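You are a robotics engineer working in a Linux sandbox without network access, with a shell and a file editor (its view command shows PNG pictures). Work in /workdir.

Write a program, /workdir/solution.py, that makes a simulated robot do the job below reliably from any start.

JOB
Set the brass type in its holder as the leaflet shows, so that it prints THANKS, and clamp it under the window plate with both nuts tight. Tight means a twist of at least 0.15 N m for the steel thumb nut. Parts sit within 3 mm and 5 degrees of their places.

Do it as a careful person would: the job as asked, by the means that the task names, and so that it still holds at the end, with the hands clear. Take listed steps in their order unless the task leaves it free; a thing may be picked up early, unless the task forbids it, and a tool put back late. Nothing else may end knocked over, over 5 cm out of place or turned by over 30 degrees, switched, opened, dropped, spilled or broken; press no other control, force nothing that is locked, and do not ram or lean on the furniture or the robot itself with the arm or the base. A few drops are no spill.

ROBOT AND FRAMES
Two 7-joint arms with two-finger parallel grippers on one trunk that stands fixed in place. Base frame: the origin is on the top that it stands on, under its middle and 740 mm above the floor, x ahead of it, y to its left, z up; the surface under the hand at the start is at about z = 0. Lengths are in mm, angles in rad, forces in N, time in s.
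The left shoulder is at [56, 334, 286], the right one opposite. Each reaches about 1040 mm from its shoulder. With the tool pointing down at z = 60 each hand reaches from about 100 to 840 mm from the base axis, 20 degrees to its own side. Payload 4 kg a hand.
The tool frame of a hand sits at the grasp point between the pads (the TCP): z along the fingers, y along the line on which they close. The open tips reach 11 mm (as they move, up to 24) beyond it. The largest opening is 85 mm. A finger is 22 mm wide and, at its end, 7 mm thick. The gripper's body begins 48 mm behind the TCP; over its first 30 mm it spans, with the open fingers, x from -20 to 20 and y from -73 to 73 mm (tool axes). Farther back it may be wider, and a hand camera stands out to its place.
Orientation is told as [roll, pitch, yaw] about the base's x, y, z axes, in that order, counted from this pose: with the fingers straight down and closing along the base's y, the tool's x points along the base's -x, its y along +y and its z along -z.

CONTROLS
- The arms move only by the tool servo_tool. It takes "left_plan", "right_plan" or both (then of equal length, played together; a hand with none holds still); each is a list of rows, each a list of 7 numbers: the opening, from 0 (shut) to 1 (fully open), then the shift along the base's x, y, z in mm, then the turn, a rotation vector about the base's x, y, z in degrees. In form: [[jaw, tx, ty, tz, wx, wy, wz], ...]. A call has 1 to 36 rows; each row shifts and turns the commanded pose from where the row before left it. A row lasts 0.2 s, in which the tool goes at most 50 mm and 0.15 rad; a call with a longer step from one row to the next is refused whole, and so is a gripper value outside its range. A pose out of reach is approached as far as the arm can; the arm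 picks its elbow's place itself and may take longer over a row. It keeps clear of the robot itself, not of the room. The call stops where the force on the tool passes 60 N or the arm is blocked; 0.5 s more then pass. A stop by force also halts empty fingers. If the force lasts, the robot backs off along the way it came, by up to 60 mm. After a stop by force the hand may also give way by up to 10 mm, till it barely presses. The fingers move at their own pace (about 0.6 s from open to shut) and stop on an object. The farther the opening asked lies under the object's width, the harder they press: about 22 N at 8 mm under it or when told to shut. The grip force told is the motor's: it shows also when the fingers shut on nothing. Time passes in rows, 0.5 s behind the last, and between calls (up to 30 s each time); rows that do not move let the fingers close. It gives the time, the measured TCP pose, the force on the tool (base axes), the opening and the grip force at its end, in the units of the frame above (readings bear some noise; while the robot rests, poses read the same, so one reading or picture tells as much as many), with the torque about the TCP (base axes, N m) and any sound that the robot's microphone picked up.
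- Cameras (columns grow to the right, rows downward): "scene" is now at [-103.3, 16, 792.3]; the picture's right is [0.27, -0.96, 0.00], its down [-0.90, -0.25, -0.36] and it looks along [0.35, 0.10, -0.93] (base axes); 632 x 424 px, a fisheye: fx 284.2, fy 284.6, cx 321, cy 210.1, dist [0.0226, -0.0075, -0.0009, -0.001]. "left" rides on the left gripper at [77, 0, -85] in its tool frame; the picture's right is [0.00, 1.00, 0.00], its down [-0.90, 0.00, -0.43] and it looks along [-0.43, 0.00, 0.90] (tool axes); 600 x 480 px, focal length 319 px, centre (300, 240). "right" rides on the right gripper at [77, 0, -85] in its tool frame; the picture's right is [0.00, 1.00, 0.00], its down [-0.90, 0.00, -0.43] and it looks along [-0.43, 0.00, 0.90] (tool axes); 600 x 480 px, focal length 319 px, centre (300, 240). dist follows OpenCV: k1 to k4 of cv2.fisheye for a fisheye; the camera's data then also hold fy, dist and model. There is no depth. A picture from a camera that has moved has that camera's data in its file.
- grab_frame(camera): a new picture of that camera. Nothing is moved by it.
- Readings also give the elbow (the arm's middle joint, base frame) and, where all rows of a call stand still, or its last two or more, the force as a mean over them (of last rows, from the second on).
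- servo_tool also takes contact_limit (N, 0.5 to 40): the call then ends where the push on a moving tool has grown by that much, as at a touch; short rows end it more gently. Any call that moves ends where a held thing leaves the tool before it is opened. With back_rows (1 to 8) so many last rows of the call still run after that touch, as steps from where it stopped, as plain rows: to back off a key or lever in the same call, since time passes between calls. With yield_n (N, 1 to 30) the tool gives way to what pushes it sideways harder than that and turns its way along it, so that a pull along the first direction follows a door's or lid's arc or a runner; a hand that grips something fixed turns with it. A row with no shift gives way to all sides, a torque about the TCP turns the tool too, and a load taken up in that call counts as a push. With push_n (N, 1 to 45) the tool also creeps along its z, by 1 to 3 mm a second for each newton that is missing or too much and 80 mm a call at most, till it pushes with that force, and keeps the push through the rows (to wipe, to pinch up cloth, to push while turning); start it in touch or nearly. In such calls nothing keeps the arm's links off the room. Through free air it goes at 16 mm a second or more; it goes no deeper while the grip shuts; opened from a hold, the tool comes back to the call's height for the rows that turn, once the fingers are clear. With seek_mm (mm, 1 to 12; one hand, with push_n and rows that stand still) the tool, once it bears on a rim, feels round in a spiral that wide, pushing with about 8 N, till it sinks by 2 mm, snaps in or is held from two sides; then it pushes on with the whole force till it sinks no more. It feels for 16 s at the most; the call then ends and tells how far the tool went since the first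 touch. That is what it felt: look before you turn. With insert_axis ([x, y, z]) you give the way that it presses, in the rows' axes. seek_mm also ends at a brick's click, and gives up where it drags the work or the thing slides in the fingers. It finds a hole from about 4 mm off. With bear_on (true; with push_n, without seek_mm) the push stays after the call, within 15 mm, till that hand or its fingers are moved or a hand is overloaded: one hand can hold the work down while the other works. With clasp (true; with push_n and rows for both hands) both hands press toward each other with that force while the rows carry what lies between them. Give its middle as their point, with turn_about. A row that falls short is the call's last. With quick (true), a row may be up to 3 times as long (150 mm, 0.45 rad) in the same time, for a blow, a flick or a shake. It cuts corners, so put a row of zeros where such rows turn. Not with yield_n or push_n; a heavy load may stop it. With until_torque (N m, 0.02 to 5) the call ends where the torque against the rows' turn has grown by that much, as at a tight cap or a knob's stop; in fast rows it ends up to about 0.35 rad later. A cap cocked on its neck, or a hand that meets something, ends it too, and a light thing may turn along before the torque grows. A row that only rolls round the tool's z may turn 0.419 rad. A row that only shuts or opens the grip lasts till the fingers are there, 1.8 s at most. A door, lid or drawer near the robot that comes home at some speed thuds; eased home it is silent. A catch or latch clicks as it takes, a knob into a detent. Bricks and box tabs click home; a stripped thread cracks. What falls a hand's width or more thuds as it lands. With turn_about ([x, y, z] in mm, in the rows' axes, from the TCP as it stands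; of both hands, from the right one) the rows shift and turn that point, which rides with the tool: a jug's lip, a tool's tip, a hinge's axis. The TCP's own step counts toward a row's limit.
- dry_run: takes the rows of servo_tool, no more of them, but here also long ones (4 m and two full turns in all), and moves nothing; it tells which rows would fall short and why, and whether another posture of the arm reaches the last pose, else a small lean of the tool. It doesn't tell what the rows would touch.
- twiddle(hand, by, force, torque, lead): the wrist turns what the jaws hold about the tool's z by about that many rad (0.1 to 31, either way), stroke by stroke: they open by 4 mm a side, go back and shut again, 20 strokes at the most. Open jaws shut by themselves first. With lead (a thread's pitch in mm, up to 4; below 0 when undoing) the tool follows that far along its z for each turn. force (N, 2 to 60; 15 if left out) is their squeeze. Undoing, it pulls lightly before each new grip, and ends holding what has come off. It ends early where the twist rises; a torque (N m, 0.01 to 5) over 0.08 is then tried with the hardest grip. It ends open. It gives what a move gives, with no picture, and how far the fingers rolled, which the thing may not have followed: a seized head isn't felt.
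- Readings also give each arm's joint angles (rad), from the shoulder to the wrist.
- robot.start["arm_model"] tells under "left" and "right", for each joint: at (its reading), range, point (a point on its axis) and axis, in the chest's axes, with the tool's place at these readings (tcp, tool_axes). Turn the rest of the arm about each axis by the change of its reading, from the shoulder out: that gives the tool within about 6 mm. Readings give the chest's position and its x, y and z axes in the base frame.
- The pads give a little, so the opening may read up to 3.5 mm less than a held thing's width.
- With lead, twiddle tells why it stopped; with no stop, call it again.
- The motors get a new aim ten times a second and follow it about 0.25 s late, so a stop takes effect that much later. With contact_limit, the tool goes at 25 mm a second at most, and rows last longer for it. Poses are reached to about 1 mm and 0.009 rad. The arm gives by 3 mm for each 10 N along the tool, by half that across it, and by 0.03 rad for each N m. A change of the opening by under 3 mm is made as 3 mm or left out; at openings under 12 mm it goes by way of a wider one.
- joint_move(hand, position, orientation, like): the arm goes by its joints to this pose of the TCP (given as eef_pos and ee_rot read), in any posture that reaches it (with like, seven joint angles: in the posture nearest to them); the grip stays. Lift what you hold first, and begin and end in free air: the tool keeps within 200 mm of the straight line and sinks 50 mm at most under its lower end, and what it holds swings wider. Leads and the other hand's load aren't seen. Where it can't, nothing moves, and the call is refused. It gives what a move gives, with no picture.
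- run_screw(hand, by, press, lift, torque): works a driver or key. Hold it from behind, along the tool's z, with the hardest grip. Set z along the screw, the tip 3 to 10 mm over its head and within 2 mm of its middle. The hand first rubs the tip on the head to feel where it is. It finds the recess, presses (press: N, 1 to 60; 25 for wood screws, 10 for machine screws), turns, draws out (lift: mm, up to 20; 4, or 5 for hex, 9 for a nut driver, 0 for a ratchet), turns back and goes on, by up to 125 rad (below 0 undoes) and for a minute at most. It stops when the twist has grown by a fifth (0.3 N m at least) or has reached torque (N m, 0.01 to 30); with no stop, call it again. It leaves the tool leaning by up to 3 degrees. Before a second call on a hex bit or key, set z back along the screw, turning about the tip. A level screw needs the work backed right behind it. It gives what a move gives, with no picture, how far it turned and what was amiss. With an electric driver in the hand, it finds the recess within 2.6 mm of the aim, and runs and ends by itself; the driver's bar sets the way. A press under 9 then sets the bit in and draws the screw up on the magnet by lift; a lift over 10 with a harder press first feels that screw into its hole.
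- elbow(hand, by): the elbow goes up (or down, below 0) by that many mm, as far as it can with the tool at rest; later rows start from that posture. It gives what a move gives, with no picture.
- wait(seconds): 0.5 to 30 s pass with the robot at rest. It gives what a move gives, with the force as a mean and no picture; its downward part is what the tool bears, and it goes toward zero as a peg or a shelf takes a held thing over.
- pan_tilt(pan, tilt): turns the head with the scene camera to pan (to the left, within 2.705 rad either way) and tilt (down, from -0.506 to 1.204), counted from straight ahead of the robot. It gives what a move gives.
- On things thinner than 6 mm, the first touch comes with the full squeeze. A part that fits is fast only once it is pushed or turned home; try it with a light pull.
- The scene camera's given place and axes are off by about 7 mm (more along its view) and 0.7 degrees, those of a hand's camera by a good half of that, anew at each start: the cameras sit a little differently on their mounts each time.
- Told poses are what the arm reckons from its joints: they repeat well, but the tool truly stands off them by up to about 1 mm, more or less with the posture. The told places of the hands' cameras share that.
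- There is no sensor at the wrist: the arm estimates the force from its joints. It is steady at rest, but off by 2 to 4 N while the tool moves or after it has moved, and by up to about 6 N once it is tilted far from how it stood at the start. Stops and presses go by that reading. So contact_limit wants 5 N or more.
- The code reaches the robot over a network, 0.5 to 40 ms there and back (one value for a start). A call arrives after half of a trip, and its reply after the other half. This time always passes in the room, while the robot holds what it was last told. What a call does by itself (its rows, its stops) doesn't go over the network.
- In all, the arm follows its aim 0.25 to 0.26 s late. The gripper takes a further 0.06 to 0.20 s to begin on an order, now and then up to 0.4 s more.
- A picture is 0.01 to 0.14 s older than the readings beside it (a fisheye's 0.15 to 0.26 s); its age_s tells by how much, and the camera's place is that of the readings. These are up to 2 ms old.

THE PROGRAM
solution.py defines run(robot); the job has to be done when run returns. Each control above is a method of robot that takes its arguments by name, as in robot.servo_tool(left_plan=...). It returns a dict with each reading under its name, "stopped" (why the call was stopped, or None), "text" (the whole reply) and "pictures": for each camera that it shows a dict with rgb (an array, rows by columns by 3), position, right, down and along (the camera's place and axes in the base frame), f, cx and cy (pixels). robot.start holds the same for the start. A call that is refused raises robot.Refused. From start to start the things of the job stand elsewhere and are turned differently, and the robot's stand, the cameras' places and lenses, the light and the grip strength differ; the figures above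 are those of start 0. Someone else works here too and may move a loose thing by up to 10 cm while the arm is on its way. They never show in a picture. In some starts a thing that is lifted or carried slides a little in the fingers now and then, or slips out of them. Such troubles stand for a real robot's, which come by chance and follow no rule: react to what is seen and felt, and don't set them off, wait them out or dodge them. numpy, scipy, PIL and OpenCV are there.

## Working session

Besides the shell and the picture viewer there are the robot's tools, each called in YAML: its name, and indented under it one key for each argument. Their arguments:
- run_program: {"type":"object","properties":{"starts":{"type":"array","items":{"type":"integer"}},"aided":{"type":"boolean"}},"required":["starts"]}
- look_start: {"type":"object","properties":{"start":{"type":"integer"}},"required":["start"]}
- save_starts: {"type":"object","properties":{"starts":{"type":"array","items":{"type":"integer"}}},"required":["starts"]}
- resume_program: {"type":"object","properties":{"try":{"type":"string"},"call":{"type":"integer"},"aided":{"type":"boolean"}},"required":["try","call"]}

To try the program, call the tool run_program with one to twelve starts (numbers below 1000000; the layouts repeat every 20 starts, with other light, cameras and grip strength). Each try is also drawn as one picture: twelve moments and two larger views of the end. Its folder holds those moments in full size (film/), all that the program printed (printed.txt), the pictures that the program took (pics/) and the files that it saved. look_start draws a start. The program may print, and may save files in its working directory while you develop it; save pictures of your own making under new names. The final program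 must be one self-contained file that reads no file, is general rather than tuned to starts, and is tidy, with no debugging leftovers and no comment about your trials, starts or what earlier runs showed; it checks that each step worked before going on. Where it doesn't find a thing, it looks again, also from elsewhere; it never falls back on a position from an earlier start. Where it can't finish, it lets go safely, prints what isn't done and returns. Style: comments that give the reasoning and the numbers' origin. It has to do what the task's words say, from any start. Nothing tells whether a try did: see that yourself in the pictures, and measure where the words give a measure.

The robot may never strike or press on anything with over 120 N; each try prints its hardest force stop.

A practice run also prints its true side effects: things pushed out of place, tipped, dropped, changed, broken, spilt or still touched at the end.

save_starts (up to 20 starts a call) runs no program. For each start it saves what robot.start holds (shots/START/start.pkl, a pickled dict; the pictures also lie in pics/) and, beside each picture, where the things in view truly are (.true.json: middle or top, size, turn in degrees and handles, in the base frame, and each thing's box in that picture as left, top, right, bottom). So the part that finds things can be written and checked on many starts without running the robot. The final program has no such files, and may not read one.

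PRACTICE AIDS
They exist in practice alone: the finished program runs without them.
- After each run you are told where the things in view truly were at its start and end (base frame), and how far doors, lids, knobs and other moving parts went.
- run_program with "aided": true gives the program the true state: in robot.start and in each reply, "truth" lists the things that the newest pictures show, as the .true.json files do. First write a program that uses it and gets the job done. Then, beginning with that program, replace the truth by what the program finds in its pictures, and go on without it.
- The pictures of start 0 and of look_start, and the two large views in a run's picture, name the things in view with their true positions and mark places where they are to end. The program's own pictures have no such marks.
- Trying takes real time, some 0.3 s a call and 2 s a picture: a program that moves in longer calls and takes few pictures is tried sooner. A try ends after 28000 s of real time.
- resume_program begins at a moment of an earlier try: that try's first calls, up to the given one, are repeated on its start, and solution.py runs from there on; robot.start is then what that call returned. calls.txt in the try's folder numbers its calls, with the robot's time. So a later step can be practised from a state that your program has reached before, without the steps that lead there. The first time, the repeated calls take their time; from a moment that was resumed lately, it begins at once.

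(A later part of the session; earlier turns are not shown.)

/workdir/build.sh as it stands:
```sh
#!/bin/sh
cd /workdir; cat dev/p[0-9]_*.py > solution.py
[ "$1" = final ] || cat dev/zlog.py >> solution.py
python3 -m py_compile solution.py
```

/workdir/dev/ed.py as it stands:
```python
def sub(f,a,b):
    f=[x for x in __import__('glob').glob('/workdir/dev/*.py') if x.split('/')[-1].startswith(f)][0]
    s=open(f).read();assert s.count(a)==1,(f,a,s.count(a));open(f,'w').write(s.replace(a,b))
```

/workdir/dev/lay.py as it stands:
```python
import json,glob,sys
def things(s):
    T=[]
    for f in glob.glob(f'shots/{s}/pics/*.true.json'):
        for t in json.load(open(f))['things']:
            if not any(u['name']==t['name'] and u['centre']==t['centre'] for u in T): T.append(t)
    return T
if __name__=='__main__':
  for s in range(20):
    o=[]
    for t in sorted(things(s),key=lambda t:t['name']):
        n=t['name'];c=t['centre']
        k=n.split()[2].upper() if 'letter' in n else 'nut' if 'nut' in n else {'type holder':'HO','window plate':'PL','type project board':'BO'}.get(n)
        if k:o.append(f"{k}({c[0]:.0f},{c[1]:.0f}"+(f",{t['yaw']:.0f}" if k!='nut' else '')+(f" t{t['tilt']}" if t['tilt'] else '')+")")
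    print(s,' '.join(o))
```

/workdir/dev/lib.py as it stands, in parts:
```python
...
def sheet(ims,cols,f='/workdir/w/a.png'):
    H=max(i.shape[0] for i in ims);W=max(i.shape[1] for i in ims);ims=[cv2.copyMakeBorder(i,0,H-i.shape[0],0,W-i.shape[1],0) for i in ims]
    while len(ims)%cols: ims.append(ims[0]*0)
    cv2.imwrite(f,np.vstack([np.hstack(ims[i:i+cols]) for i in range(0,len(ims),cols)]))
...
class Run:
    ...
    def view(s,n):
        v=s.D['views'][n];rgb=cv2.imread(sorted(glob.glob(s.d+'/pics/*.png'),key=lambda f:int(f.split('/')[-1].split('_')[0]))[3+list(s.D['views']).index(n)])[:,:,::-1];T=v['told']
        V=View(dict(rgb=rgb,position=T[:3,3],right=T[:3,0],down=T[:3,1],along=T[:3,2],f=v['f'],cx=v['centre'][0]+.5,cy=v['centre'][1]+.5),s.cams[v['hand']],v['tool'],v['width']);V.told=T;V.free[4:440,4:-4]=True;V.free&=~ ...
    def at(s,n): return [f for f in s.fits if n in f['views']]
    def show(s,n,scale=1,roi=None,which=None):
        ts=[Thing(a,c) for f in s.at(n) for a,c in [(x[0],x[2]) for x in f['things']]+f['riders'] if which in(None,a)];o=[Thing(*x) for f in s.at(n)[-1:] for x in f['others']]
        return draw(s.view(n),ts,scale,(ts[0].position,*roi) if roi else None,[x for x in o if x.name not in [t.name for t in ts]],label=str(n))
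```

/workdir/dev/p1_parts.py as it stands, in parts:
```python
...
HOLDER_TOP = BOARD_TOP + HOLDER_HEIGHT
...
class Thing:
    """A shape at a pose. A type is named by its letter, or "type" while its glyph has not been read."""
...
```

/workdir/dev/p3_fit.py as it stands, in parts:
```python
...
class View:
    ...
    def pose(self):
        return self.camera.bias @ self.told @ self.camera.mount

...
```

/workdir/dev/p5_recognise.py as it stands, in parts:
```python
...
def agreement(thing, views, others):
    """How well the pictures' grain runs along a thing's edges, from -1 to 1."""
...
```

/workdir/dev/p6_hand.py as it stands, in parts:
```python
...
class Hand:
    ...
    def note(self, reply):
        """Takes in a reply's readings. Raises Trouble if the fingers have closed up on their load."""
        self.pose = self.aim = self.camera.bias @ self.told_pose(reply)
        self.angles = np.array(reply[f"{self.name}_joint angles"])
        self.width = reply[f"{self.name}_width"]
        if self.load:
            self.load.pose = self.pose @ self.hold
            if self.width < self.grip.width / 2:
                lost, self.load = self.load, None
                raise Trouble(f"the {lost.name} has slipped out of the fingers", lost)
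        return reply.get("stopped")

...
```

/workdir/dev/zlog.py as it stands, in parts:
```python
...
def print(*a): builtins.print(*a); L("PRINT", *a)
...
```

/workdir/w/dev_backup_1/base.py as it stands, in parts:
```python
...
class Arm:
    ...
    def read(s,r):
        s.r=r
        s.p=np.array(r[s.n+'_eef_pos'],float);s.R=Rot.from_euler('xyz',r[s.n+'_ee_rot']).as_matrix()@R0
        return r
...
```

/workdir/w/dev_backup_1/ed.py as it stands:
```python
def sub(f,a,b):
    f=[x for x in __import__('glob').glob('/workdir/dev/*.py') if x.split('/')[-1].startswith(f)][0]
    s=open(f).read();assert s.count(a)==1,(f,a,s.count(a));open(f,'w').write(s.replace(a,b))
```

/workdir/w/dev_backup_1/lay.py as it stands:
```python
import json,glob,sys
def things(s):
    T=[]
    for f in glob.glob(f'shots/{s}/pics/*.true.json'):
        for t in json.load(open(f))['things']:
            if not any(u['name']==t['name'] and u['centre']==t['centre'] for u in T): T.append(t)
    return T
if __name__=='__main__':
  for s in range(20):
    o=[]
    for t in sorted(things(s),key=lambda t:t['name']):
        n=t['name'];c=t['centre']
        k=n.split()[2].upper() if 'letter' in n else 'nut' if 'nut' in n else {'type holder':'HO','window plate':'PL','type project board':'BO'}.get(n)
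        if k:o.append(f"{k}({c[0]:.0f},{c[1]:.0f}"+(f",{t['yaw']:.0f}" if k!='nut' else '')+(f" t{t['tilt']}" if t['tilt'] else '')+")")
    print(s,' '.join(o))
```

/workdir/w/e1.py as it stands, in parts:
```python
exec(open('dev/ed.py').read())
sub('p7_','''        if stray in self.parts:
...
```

```bash
cd /workdir; cat > w/end.py <<'E'
import sys,cv2,numpy as np,glob
ims=[]
for d in sys.argv[1:]:
    f=cv2.imread(f'/workdir/runs/{d}/film.png')[600:1000,20:620]
    p=sorted(glob.glob(f'/workdir/runs/{d}/pics/*.png'),key=lambda f:int(f.split('/')[-1].split('_')[0]))
    ims.append(np.hstack([f]+[cv2.resize(cv2.imread(q),(500,400)) for q in (p[-4],p[-1])]))
cv2.imwrite('/workdir/w/a.png',np.vstack(ims))
E
python3 w/end.py 030_start127 030_start137; grep -h "END" runs/030_start127/log.txt runs/030_start137/log.txt | cut -c1-150 | grep -v "board\|leaflet\|blocks"; grep -n "PRINT\|> lay_out\|< find_again\|take plate" runs/030_start127/log.txt runs/030_start151/log.txt | cut -c10-200
```

```text
[ 665   1479  1606] END holder[283.31   5.12  25.04   0.04   0.18 -91.35] [ 0.  0.  0.  0. -0.  0.]
[ 665   1479  1606] END plate[283.69   4.65  29.99   0.1    0.03 -91.46] [ 0.46  0.38  4.95  0.15  0.06 -0.11]
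[ 665   1479  1606] END K[284.18  39.    28.79  -0.09  -0.22 -91.39] [-33.89   0.05   3.73   0.41  -0.12  -0.04]
[ 665   1479  1606] END N[283.46  17.45  28.93  -0.11  -0.29 -91.19] [-12.33  -0.15   3.89   0.48  -0.14   0.17]
[ 665   1479  1606] END Y[434.01 185.81  19.     0.     0.   -90.94] 
[ 665   1479  1606] END T[282.38 -48.11  28.63   0.05  -0.17 -91.58] [53.23  0.32  3.62  0.35  0.02 -0.22]
[ 665   1479  1606] END L[239.42 197.72  19.     0.     0.   -87.33] 
[ 665   1479  1606] END A[283.49  -5.01  28.91   0.06  -0.31 -91.09] [10.12  0.41  3.87  0.49  0.03  0.26]
[ 665   1479  1606] END nut[280.98 -96.11  35.31   0.06  -0.02 -91.6 ] [101.24   0.03  10.33   0.2    0.03  -0.25]
[ 665   1479  1606] END H[282.64 -27.4   28.84   0.02  -0.26 -91.82] [32.52  0.09  3.82  0.44 -0.01 -0.46]
[ 665   1479  1606] END S[284.73  59.43  28.92   0.01  -0.07 -91.45] [-54.33   0.13   3.85   0.26  -0.02  -0.09]
[ 665   1479  1606] END nut[285.57 106.32  35.27   0.09  -0.22 -91.14] [-101.23   -0.16   10.17    0.41    0.05    0.22]
[ 575   1258  1455] END holder[ 284.15 -115.68   24.92    0.13   -0.26  -89.63] [ 0. -0.  0.  0.  0.  0.]
[ 575   1258  1455] END plate[ 284.72 -115.37   30.26    0.13   -0.21  -89.68] [-0.32  0.6   5.34 -0.05 -0.   -0.05]
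[ 575   1258  1455] END T[ 284.74 -169.13   28.61    0.21   -0.4   -88.89] [53.44  0.27  3.82  0.14  0.07  0.74]
[ 575   1258  1455] END K[283.55 -81.87  28.97   0.05  -0.26 -88.63] [-33.83  -0.36   3.98   0.    -0.08   1.01]
[ 575   1258  1455] END H[ 284.93 -148.86   28.58    0.03   -0.45  -89.52] [33.18  0.59  3.74  0.19 -0.11  0.11]
[ 575   1258  1455] END Y[428.03  69.74  19.     0.     0.   -88.67] 
[ 575   1258  1455] END L[233.34  75.34  19.     0.     0.   -85.2 ] 
[ 575   1258  1455] END N[ 283.87 -103.47   28.9     0.06   -0.25  -89.56] [-12.22  -0.18   3.96  -0.01  -0.07   0.08]
[ 575   1258  1455] END S[284.17 -62.47  29.01   0.12  -0.36 -90.01] [-53.22   0.38   3.97   0.09  -0.02  -0.38]
[ 575   1258  1455] END A[ 284.68 -125.71   28.72    0.11   -0.51  -88.9 ] [10.02  0.48  3.82  0.24 -0.03  0.74]
[ 575   1258  1455] END nut[ 284.33 -217.06   34.76    0.14   -0.28  -89.24] [101.35  -0.42  10.08   0.02   0.     0.39]
[ 575   1258  1455] END nut[283.49 -14.41  35.43   0.19   0.19 -89.81] [-101.3     0.04   10.28   -0.46    0.06   -0.18]
start127/log.txt:81:[ 168    325   309]  > lay_out H[  69.38  168.17   11.      0.      0.   -151.09]
start127/log.txt:221:[ 281    497   546] PRINT While trying to set the S: the fingers have not got the S.
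start127/log.txt:238:[ 332    598   648]    < find_again [390.75 -87.87  23.03   0.09  -0.17 -91.74]
start127/log.txt:241:[ 341    617   664]    < find_again [283.51   5.33  24.98   0.05   0.19 -91.62]
start127/log.txt:305:[ 392    707   750]   > take plate[390.68 -87.89  23.09   0.05  -0.22 -91.69] grip[  0.     0.    12.65   0.     0.   180.  ]w52.0
start127/log.txt:310:[ 397    713   759] PRINT While trying to lay the plate on: the left hand was stopped: stopped in row 3 (left hand): the held thing left the tool; the commanded pose is n
start127/log.txt:313:[ 398    713   759] PRINT While trying to look round: the plate has slipped out of the fingers.
start127/log.txt:321:[ 422    767   807]    < find_again [413.95 -86.97  21.33   0.51  14.85 -95.69]
start127/log.txt:324:[ 422    767   808] > lay_out plate[413.95 -86.97  21.33   0.51  14.85 -95.69]
start127/log.txt:330:[ 427    778   816]   > take plate[414.5  -86.59  21.7    0.39  14.1  -95.54] grip[  0.   -19.    16.66   0.     0.     0.  ]w14.0
start127/log.txt:346:[ 463    850   882]    < find_again [391.69 -88.03  23.18   0.1    0.13 -91.76]
start127/log.txt:349:[ 472    869   899]    < find_again [283.5    5.47  25.1    0.14   0.11 -91.68]
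start127/log.txt:372:[ 486    885   916]   > take plate[391.67 -88.05  22.98   0.03   0.09 -91.74] grip[  0.     0.    12.65   0.     0.   180.  ]w52.0
start127/log.txt:418:[ 518    981  1050]  > lay_out nut[183.3  138.45   8.56  -0.03 -20.89  75.18]
start127/log.txt:550:[ 665   1479  1606] PRINT Done: THANKS is set and clamped.
start151/log.txt:159:[ 228    381   417]  > lay_out type[452.85 -50.96  10.57  18.06  89.63 -11.63]
start151/log.txt:183:[ 251    425   481]  > lay_out type[380.16  60.48  18.31 -90.05   0.21  90.1 ]
start151/log.txt:193:[ 261    464   520] PRINT While trying to set the K: the type has slipped out of the fingers.
start151/log.txt:214:[ 281    501   563]  > lay_out type[380.37  60.96  18.69 -87.75   0.71  89.49]
start151/log.txt:310:[ 359    628   715]   > take plate[ 336.49 -123.48   22.89    0.01   -0.42  -89.62] grip[  0.     0.    12.65   0.     0.   180.  ]w52.0
start151/log.txt:316:[ 365    634   725] PRINT While trying to lay the plate on: the plate has slipped out of the fingers.
start151/log.txt:326:[ 395    695   781]    < find_again [ 335.06 -122.64   69.44   -0.69    1.04  -89.76]
start151/log.txt:329:[ 395    695   783] > lay_out plate[ 335.06 -122.64   69.44   -0.69    1.04  -89.76]
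start151/log.txt:335:[ 400    705   791] PRINT While trying to put the plate back: the plate is not where it was.
start151/log.txt:343:[ 427    762   840]    < find_again [ 360.04 -122.41   21.61   -0.08   18.28  -89.91]
start151/log.txt:346:[ 427    762   842] > lay_out plate[ 360.04 -122.41   21.61   -0.08   18.28  -89.91]
start151/log.txt:352:[ 432    771   848]   > take plate[ 360.09 -122.54   21.29   -0.22   18.22  -89.94] grip[  0.   -24.92  15.71  18.     0.     0.  ]w14.859876200006886
start151/log.txt:358:[ 437    778   856] PRINT While trying to put the plate back: the plate has slipped out of the fingers.
start151/log.txt:375:[ 483    868   949]    < find_again [ 351.24 -122.43   22.89   -0.11   -0.06  -92.45]
start151/log.txt:378:[ 492    884   963]    < find_again [225.8  -34.22  24.77   0.05   0.14 -89.49]
start151/log.txt:415:[ 515    924   997]   > take plate[ 351.35 -122.35   23.01    0.06   -0.05  -92.37] grip[  0.     0.    12.65   0.     0.   180.  ]w52.0
start151/log.txt:568:[ 668   1474  1660] PRINT Done: THANKS is set and clamped.
```

View /workdir/w/a.png

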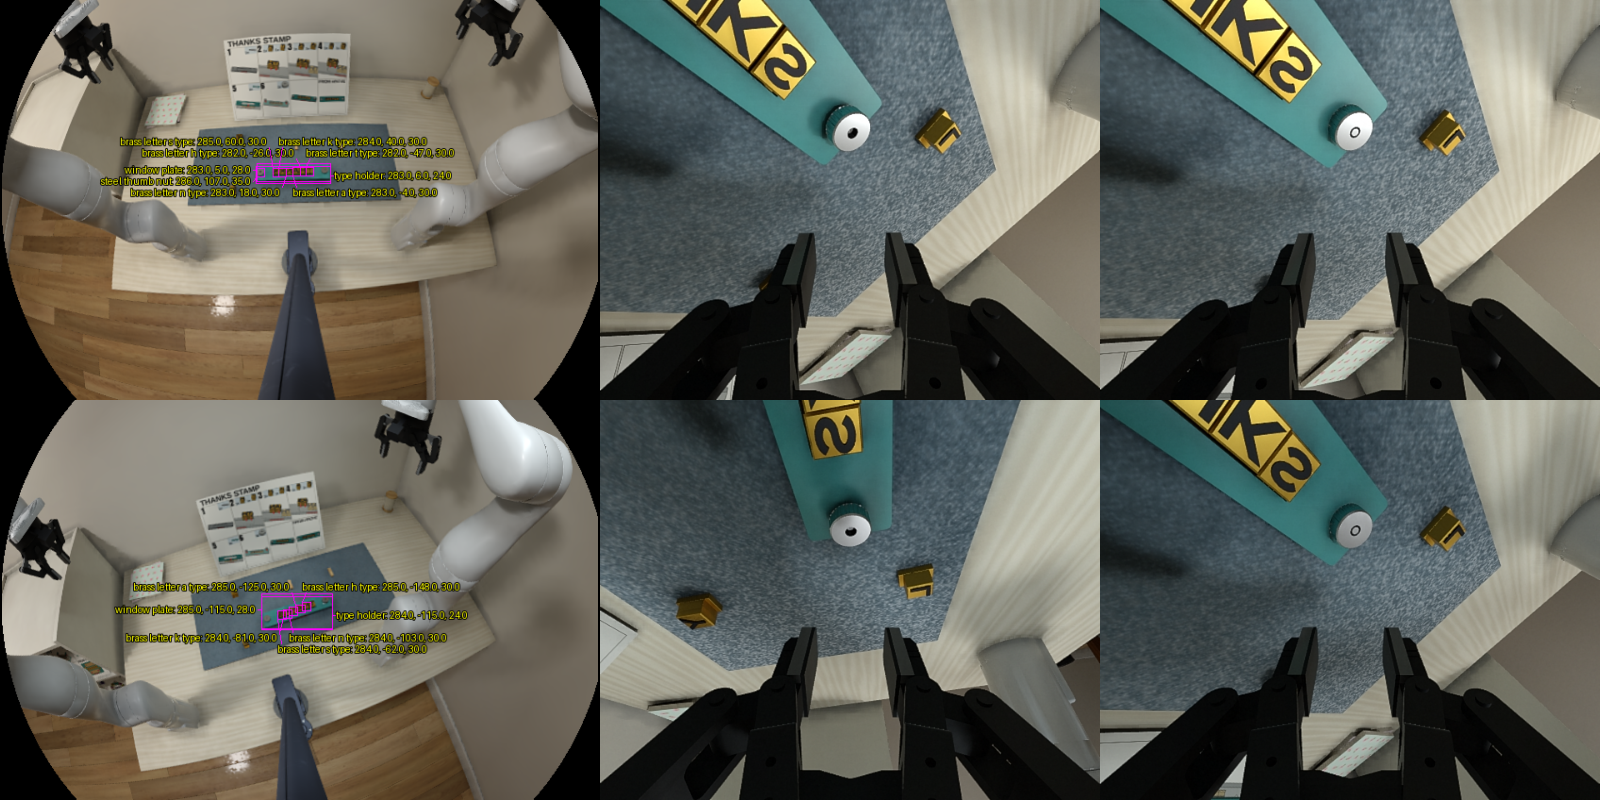

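```bash
cd /workdir; sed -n 310,360p runs/030_start151/log.txt | cut -c1-200; sed -n 305,320p runs/030_start127/log.txt | cut -c1-200
```

```text
[ 359    628   715]   > take plate[ 336.49 -123.48   22.89    0.01   -0.42  -89.62] grip[  0.     0.    12.65   0.     0.   180.  ]w52.0
[ 360    629   716]    glide [ 336.21 -123.49   60.54    0.01   -0.42   90.38] miss [-0.83  0.56 -0.69  0.32 -0.11 -0.15]  w64.0
[ 361    630   717]    glide [ 336.39 -123.48   35.54    0.01   -0.42   90.38] miss [ 0.18 -0.05 -0.19  0.32 -0.11 -0.15]  w64.0
[ 363    632   721]  fit plate[ 336.95 -123.29   23.11    0.12   -0.41  -89.56] by [-0.18  0.46  0.21 -0.01  0.11  0.06] met 0.97 views [363]
[ 364    633   724]  glide [ 336.84 -123.36   81.03    0.     -0.29   90.47] miss [-0.4   0.2  -0.    0.11  0.11 -0.  ]  w52.0
[ 365    634   725]  STOPPED joint_move stopped (left hand): the held thing left the tool; the commanded pose is now the measured one
[ 365    634   725] PRINT While trying to lay the plate on: the plate has slipped out of the fingers.
[ 365    634   725] > recover plate[ 336.87 -123.32   68.31    0.01   -0.52  -89.56] False
[ 365    634   725]  > get_clear
[ 365    634   725]   > release
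[ 367    636   728]    glide [ 336.43 -123.27  126.22   -0.11   -0.4    90.47] miss [-0.21 -0.32 -0.2  -0.    0.    0.  ]  w12.0
[ 367    636   728]  > take_stock plate[ 336.87 -123.32   68.31    0.01   -0.52  -89.56] False
[ 367    636   728]   > survey ((260,150,280,0),(260,230,300,90),(260,30,300,90),(270,100,280,180))
[ 386    685   769]   > find_large_parts .
[ 386    685   770]    > find_again plate[ 336.87 -123.32   68.31    0.01   -0.52  -89.56] (plate[ 360.9  -123.62   17.43    1.04   14.95   90.77],plate[ 336.87 -123.32   68.31    0.01   -0.52  -89.56
[ 395    695   781]     fit plate[ 335.06 -122.64   69.44   -0.69    1.04  -89.76] by [-0.69 -1.8   1.14 -1.57 -0.69 -0.19] met 0.69 views [389, 392, 395]
[ 395    695   781]    < find_again [ 335.06 -122.64   69.44   -0.69    1.04  -89.76]
[ 395    695   781]   > find_types .
[ 395    695   782]   > find_nuts .
[ 395    695   783] > lay_out plate[ 335.06 -122.64   69.44   -0.69    1.04  -89.76]
[ 395    695   783]  > choose_grip plate[ 335.06 -122.64   69.44   -0.69    1.04  -89.76] <210> .
[ 397    695   784]  < choose_grip (right,grip[ 0.    0.   12.65  0.    0.    0.  ]w52.0,64.00,[ 336.6  -123.43   23.      0.      0.    -89.56])
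[ 397    695   784]  > pick_up plate[ 335.06 -122.64   69.44   -0.69    1.04  -89.76] right grip[ 0.    0.   12.65  0.    0.    0.  ]w52.0 64.00
[ 400    705   791]   > confirm plate[ 335.06 -122.64   69.44   -0.69    1.04  -89.76] <1>
[ 400    705   791]    fit plate[ 335.57 -122.33   69.54   -0.49    1.05  -90.39] by [-0.3   0.5   0.11 -0.01  0.21 -0.63] met 0.54 views [400]
[ 400    705   791] PRINT While trying to put the plate back: the plate is not where it was.
[ 400    705   791] > recover plate[ 335.06 -122.64   69.44   -0.69    1.04  -89.76] False
[ 400    705   791]  > get_clear
[ 400    705   791]  > take_stock plate[ 335.06 -122.64   69.44   -0.69    1.04  -89.76] False
[ 400    705   791]   > survey ((260,150,280,0),(260,230,300,90),(260,30,300,90),(270,100,280,180))
[ 418    751   829]   > find_large_parts .
[ 418    751   830]    > find_again plate[ 335.06 -122.64   69.44   -0.69    1.04  -89.76] (plate[ 361.12 -124.17   16.55    1.23   14.67   90.91],plate[ 335.06 -122.64   69.44   -0.69    1.04  -89.76
[ 427    762   840]     fit plate[ 360.04 -122.41   21.61   -0.08   18.28   90.09] by [ 1.9   2.29  4.59  3.63  1.26 -1.03] met 0.96 views [421, 424, 427]
[ 427    762   840]    < find_again [ 360.04 -122.41   21.61   -0.08   18.28  -89.91]
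[ 427    762   840]   > find_types .
[ 427    762   841]   > find_nuts .
[ 427    762   842] > lay_out plate[ 360.04 -122.41   21.61   -0.08   18.28  -89.91]
[ 427    762   842]  > choose_grip plate[ 360.04 -122.41   21.61   -0.08   18.28  -89.91] <210> .
[ 429    762   843]  < choose_grip (left,grip[  0.   -24.92  15.71  18.     0.     0.  ]w14.859876200006886,26.86,[ 336.6  -123.43   23.      0.      0.     90.44])
[ 429    762   843]  > pick_up plate[ 360.04 -122.41   21.61   -0.08   18.28  -89.91] left grip[  0.   -24.92  15.71  18.     0.     0.  ]w14.859876200006886 26.86
[ 432    771   848]   > confirm plate[ 360.04 -122.41   21.61   -0.08   18.28  -89.91] <1>
[ 432    771   848]    fit plate[ 360.09 -122.54   21.29   -0.22   18.22  -89.94] by [ 0.13  0.14 -0.29  0.07 -0.14 -0.05] met 0.99 views [432]
[ 432    771   848]   > take plate[ 360.09 -122.54   21.29   -0.22   18.22  -89.94] grip[  0.   -24.92  15.71  18.     0.     0.  ]w14.859876200006886
[ 433    771   849]    glide [ 341.43 -122.41   69.     -0.2     0.22  -89.91] miss [ 0.05 -0.79 -0.42 -0.33 -0.09  0.21]  w26.9
[ 434    773   850]    glide [ 341.33 -122.49   44.     -0.2     0.22  -89.91] miss [ 0.64 -1.09  0.18 -0.22  0.02 -0.42]  w26.9
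[ 436    776   853]  glide [ 340.44 -121.96   89.13   -0.17   -0.    -89.61] miss [ 0.5  -0.3   0.2   0.    0.06  0.  ]  w14.4
[ 436    776   853]  > put_down [ 336.6  -123.43   23.      0.      0.     90.44]
[ 437    778   856]   STOPPED joint_move stopped (left hand): the held thing left the tool; the commanded pose is now the measured one
[ 437    778   856] PRINT While trying to put the plate back: the plate has slipped out of the fingers.
[ 437    778   856] > recover plate[ 360.3  -125.79   67.42    1.37   17.48  -95.88] True
[ 437    778   856]  > get_clear
[ 392    707   750]   > take plate[390.68 -87.89  23.09   0.05  -0.22 -91.69] grip[  0.     0.    12.65   0.     0.   180.  ]w52.0
[ 393    708   750]    glide [390.54 -87.92  60.74   0.05  -0.22  88.31] miss [ 0.04  0.38  0.33 -0.11 -0.06  0.13]  w64.0
[ 394    710   752]    glide [390.63 -87.9   35.74   0.05  -0.22  88.31] miss [-0.25 -0.01 -0.36 -0.11 -0.06  0.13]  w64.0
[ 396    711   756]  fit plate[390.56 -87.83  23.03   0.13  -0.21 -91.72] by [-0.05 -0.12 -0.05 -0.01  0.08 -0.02] met 1.00 views [396]
[ 397    713   759]  STOPPED servo_tool stopped in row 3 (left hand): the held thing left the tool; the commanded pose is now the measured one
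[ 397    713   759] PRINT While trying to lay the plate on: the left hand was stopped: stopped in row 3 (left hand): the held thing left the tool; the commanded pose is now the measured one.
[ 397    713   759] > recover plate[390.46 -87.83  68.13   0.13  -0.21 -91.72] False
[ 397    713   759]  > get_clear
[ 398    713   759] PRINT While trying to look round: the plate has slipped out of the fingers.
[ 398    713   759] > recover plate[390.86 -87.83  87.93   0.13  -0.21 -91.72] False
[ 398    713   759]  > get_clear
[ 398    713   759]  > take_stock plate[390.86 -87.83  87.93   0.13  -0.21 -91.72] False
[ 398    713   759]   > survey ((260,150,280,0),(260,230,300,90),(260,30,300,90),(270,100,280,180))
[ 416    761   800]   > find_large_parts .
[ 416    761   801]    > find_again plate[390.86 -87.83  87.93   0.13  -0.21 -91.72] (plate[414.87 -88.22  18.68  -0.92  10.88  84.06],plate[390.86 -87.83  87.93   0.13  -0.21 -91.72])
[ 422    767   807]     fit plate[413.95 -86.97  21.33   0.51  14.85  84.31] by [ 1.06  1.52  2.45  4.09 -1.01  0.42] met 0.99 views [419, 422]
```

```bash
cd /workdir; grep -h -A3 "> find_again" runs/0{25,26,27,30}*/log.txt | grep " fit " | awk '{for(i=1;i<=NF;i++) if($i=="met") m=$(i+1); n=($0~/fit plate/)?"plate":"holder"; print n, m}' | sort | uniq -c | awk '{printf "%s:%s(%s) ", $2,$3,$1}'; echo; for s in 126 133 135 137 154; do echo == $s; grep -n "PRINT" -B3 -A1 runs/030_start$s/log.txt | grep -v "Done\|END\|glide\|release" | cut -c1-190; done | head -60
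```

```text
holder:0.71(1) holder:0.82(1) holder:0.85(1) holder:0.86(3) holder:0.87(1) holder:0.93(1) holder:0.94(1) holder:0.95(3) holder:0.96(5) holder:0.97(6) holder:0.98(19) holder:0.99(6) holder:1.00(3) plate:0.69(1) plate:0.80(1) plate:0.85(2) plate:0.86(2) plate:0.87(5) plate:0.88(2) plate:0.89(9) plate:0.90(4) plate:0.91(2) plate:0.92(7) plate:0.93(10) plate:0.94(10) plate:0.95(10) plate:0.96(13) plate:0.97(11) plate:0.98(18) plate:0.99(11) 
== 126
182-[ 250    374   433]  > pick_up K[357.5   29.35  19.     0.     0.    84.95] left grip[-2.8   0.   22.87  0.    0.    0.  ]w22.0 34.00
183-[ 253    386   444]   > confirm K[357.5   29.35  19.     0.     0.    84.95] <1>
184-[ 253    386   445]    fit K[357.14  29.26  18.98  -0.02   0.03  88.14] by [-0.13  0.36 -0.02  0.03  0.02  3.19] met 0.66 views [253]
185:[ 253    386   445] PRINT While trying to set the K: the K is not where it was.
186-[ 253    386   445] > recover K[357.5   29.35  19.     0.     0.    84.95] False
--
471-[ 562   1218  1509] > get_clear
== 133
286-[ 321    537   659]   > put_down [ 380. -140.   13.    0.    0.   90.]
287-[ 322    541   664]    STOPPED joint_move stopped (right hand): the held thing left the tool; the commanded pose is now the measured one
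288:[ 322    541   664] PRINT While trying to put the second nut on: the nut has slipped out of the fingers.
289-[ 322    541   664] > recover nut[ 371.99 -137.79   81.84   -0.42    0.06   91.91] False
--
305-[ 340    569   696]  fit nut[ 371.97 -138.71   13.04    0.01    0.02   -0.  ] by [-0.15 -0.16 -0.   -0.   -0.01  0.  ] met 0.79 views [340]
306-[ 341    570   698]  STOPPED servo_tool stopped in row 3 (right hand): the held thing left the tool; the commanded pose is now the measured one
307:[ 341    570   698] PRINT While trying to put the second nut on: the nut has slipped out of the fingers.
308-[ 341    570   698] > recover nut[ 371.77 -139.21   58.04    0.01    0.02   -0.  ] True
--
333-[ 389    652   774]  fit nut[ 372.26 -138.5    13.02    0.03   -0.      0.  ] by [ 0.81  0.35 -0.   -0.   -0.   -0.  ] met 0.93 views [389]
334-[ 390    653   776]  STOPPED servo_tool stopped in row 3 (left hand): the held thing left the tool; the commanded pose is now the measured one
335:[ 390    653   776] PRINT While trying to put the second nut on: the nut has slipped out of the fingers.
336-[ 390    653   776] > recover nut[ 371.56 -138.4    58.82    0.03   -0.      0.  ] True
--
459-[ 549   1183  1438] > get_clear
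== 135
85-[ 171    306   283]    > take H[ 94.01 -23.11  10.94   0.07   0.07 -16.25] grip[  4.    -0.    22.87   0.     0.   180.  ]w22.0
88:[ 174    310   287] PRINT While trying to set the H: the fingers have not got the H.
89-[ 174    310   287] > recover H[ 94.01 -23.11  10.94   0.07   0.07 -16.25] False
--
448-[ 532   1198  1407] > get_clear
== 137
279-[ 314    486   608]  > pick_up nut[143.04 -50.75   5.     0.     0.    -0.  ] left grip[  0.     0.    21.37   0.     0.   180.  ]w22.0 34.00
280-[ 317    492   614]   > confirm nut[143.04 -50.75   5.     0.     0.    -0.  ] <1>
281-[ 317    492   614]    fit nut[144.59 -50.69   5.01   0.    -0.01  -0.  ] by [ 1.55  0.07  0.01  0.   -0.01 -0.  ] met 0.43 views [317]
282:[ 317    492   614] PRINT While trying to put the second nut on: the nut is not where it was.
283-[ 317    492   614] > recover nut[143.04 -50.75   5.     0.     0.    -0.  ] False
--
313-[ 394    681   779]    trip right [119.3   40.1  116.38   7.43  11.54  82.1 ] [106.36   8.81  70.92  -0.    15.     0.  ] 16 swings 2 overlap 1 True
314-[ 395    681   780]    > confirm nut[95.94  8.81  5.    0.    0.    0.  ] <1>
315-[ 395    681   780]     fit nut[96.25  8.99  5.01  0.01 -0.    0.  ] by [ 0.31  0.18  0.01  0.01 -0.   -0.  ] met 0.78 views [395]
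316:[ 395    681   780] PRINT While trying to put the second nut on: the nut is not where it was.
317-[ 395    681   780] > recover nut[95.94  8.81  5.    0.    0.    0.  ] True
--
465-[ 574   1252  1452] > get_clear
== 154
82-[ 169    318   302]   > pick_up type[166.66 251.36  10.58  -2.44 -91.59 178.62] left grip[ -16.28    0.    -16.9    -0.   -120.      0.  ]w30.0 42.00
83-[ 172    322   306]    > confirm type[166.66 251.36  10.58  -2.44 -91.59 178.62] <1>
84-[ 172    322   306]     fit type[166.75 250.1   10.27  -4.39 -91.98 178.59] by [ 0.32  1.26 -0.1   1.21  0.45  1.23] met 0.50 views [172]
85:[ 172    322   306] PRINT While trying to set the H: the type is not where it was.
86-[ 172    322   306] > recover type[166.66 251.36  10.58  -2.44 -91.59 178.62] False
--
276-[ 389    718   769]  fit K[380.83  80.44  18.92   0.02  -0.01  90.26] by [ 0.27 -0.31  0.    0.   -0.01 -0.01] met 1.00 views [389]
278-[ 391    726   780]  STOPPED joint_move stopped (right hand): the held thing left the tool; the commanded pose is now the measured one
279:[ 391    726   780] PRINT While trying to set the K: the K has slipped out of the fingers.
280-[ 391    726   780] > recover K[ 294.93   48.11   64.      0.34   -0.08 -123.74] False
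--
588-[ 724   1620  1795] > get_clear
```

```bash
cd /workdir; sed -n 283,345p runs/030_start137/log.txt | grep "examine\|confirm\|fit\|pick_up" | cut -c1-170;  sed -n 186,215p runs/030_start126/log.txt | grep "< examine" | cut -c1-170; sed -n 86,110p runs/030_start154/log.txt | grep "< examine" | cut -c1-170
cat > w/c1.py <<'E'
__name__='x';exec(open('/workdir/dev/lib.py').read())
ims=[]
for d,n in (('030_start137',395),('030_start137',317),('030_start126',253),('030_start154',172)):
    R=Run(d);v=R.view(n);f=R.at(n)[0];t=Thing(f['things'][0][0],f['things'][0][2]);print(d,n,agreement(t,[v],[Thing(*x) for x in f['others']]))
    ims.append(R.show(n,3,(110,110)))
sheet(ims,4)
E
python3 w/c1.py
```

```text
[ 318    494   615]    > examine nut [143.04 -50.75  16.  ]
[ 364    588   700]     fit plate[ 284.65 -115.32   30.23   -0.02   -0.62   89.96] by [ 0.42  1.17  1.13 -0.65  1.45 -0.19] met 0.94 views [358, 361, 364]
[ 364    588   701]    > examine nut [ 114. -364.   13.]
[ 379    631   738]    > examine nut [92. 10. 13.]
[ 389    662   765]    < examine nut[95.94  8.81  5.    0.    0.    0.  ]
[ 391    662   766]   > pick_up nut[95.94  8.81  5.    0.    0.    0.  ] right grip[-1.23  0.   22.46  0.   15.    0.  ]w22.0 34.00
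[ 395    681   780]    > confirm nut[95.94  8.81  5.    0.    0.    0.  ] <1>
[ 395    681   780]     fit nut[96.25  8.99  5.01  0.01 -0.    0.  ] by [ 0.31  0.18  0.01  0.01 -0.   -0.  ] met 0.78 views [395]
[ 396    682   781]    > examine nut [95.94  8.81 16.  ]
[ 405    701   798]    < examine nut[95.88  8.92  5.    0.    0.    0.  ]
[ 432    773   856]     fit plate[ 284.55 -115.01   29.75    0.05    0.14   90.14] by [ 0.41  1.16 -0.62  0.04  1.44  0.02] met 0.93 views [426, 429, 432]
[ 434    773   860]   > pick_up nut[95.88  8.92  5.    0.    0.    0.  ] left grip[ -1.19   0.32  22.46   3.88  14.49 165.  ]w22.0 34.00
[ 437    779   863]    > confirm nut[95.88  8.92  5.    0.    0.    0.  ] <1>
[ 437    779   863]     fit nut[95.6   8.33  5.02  0.   -0.04  0.  ] by [-0.28 -0.59  0.02  0.   -0.04 -0.  ] met 0.98 views [437]
[ 319    513   582]    < examine K[294.66 -47.06  19.     0.     0.    85.82]
[ 236    469   474]    < examine type[103.28 228.09  10.49 -15.1  -87.51  -9.82]
030_start137 395 -0.0021518136
030_start137 317 -0.0046745124
030_start126 253 0.011777211
030_start154 172 0.06158935
```

View /workdir/w/a.png

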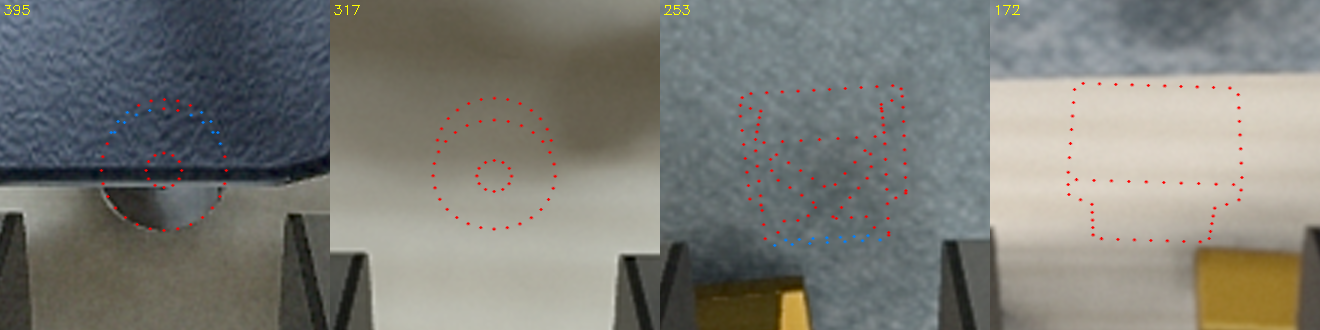

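```bash
cd /workdir; cat > w/e.py <<'E'
exec(open('dev/ed.py').read())
sub('p6_', '''                lost, self.load = self.load, None
''', '''                lost, self.load = self.load, None
                lost.pose[2, 3] = min(lost.pose[2, 3], HOLDER_TOP)  # up in the air, it would seem to block the view
''')
E
python3 w/e.py; ./build.sh; awk 'length>120' dev/p*.py | head
```

```text
(no output)
```

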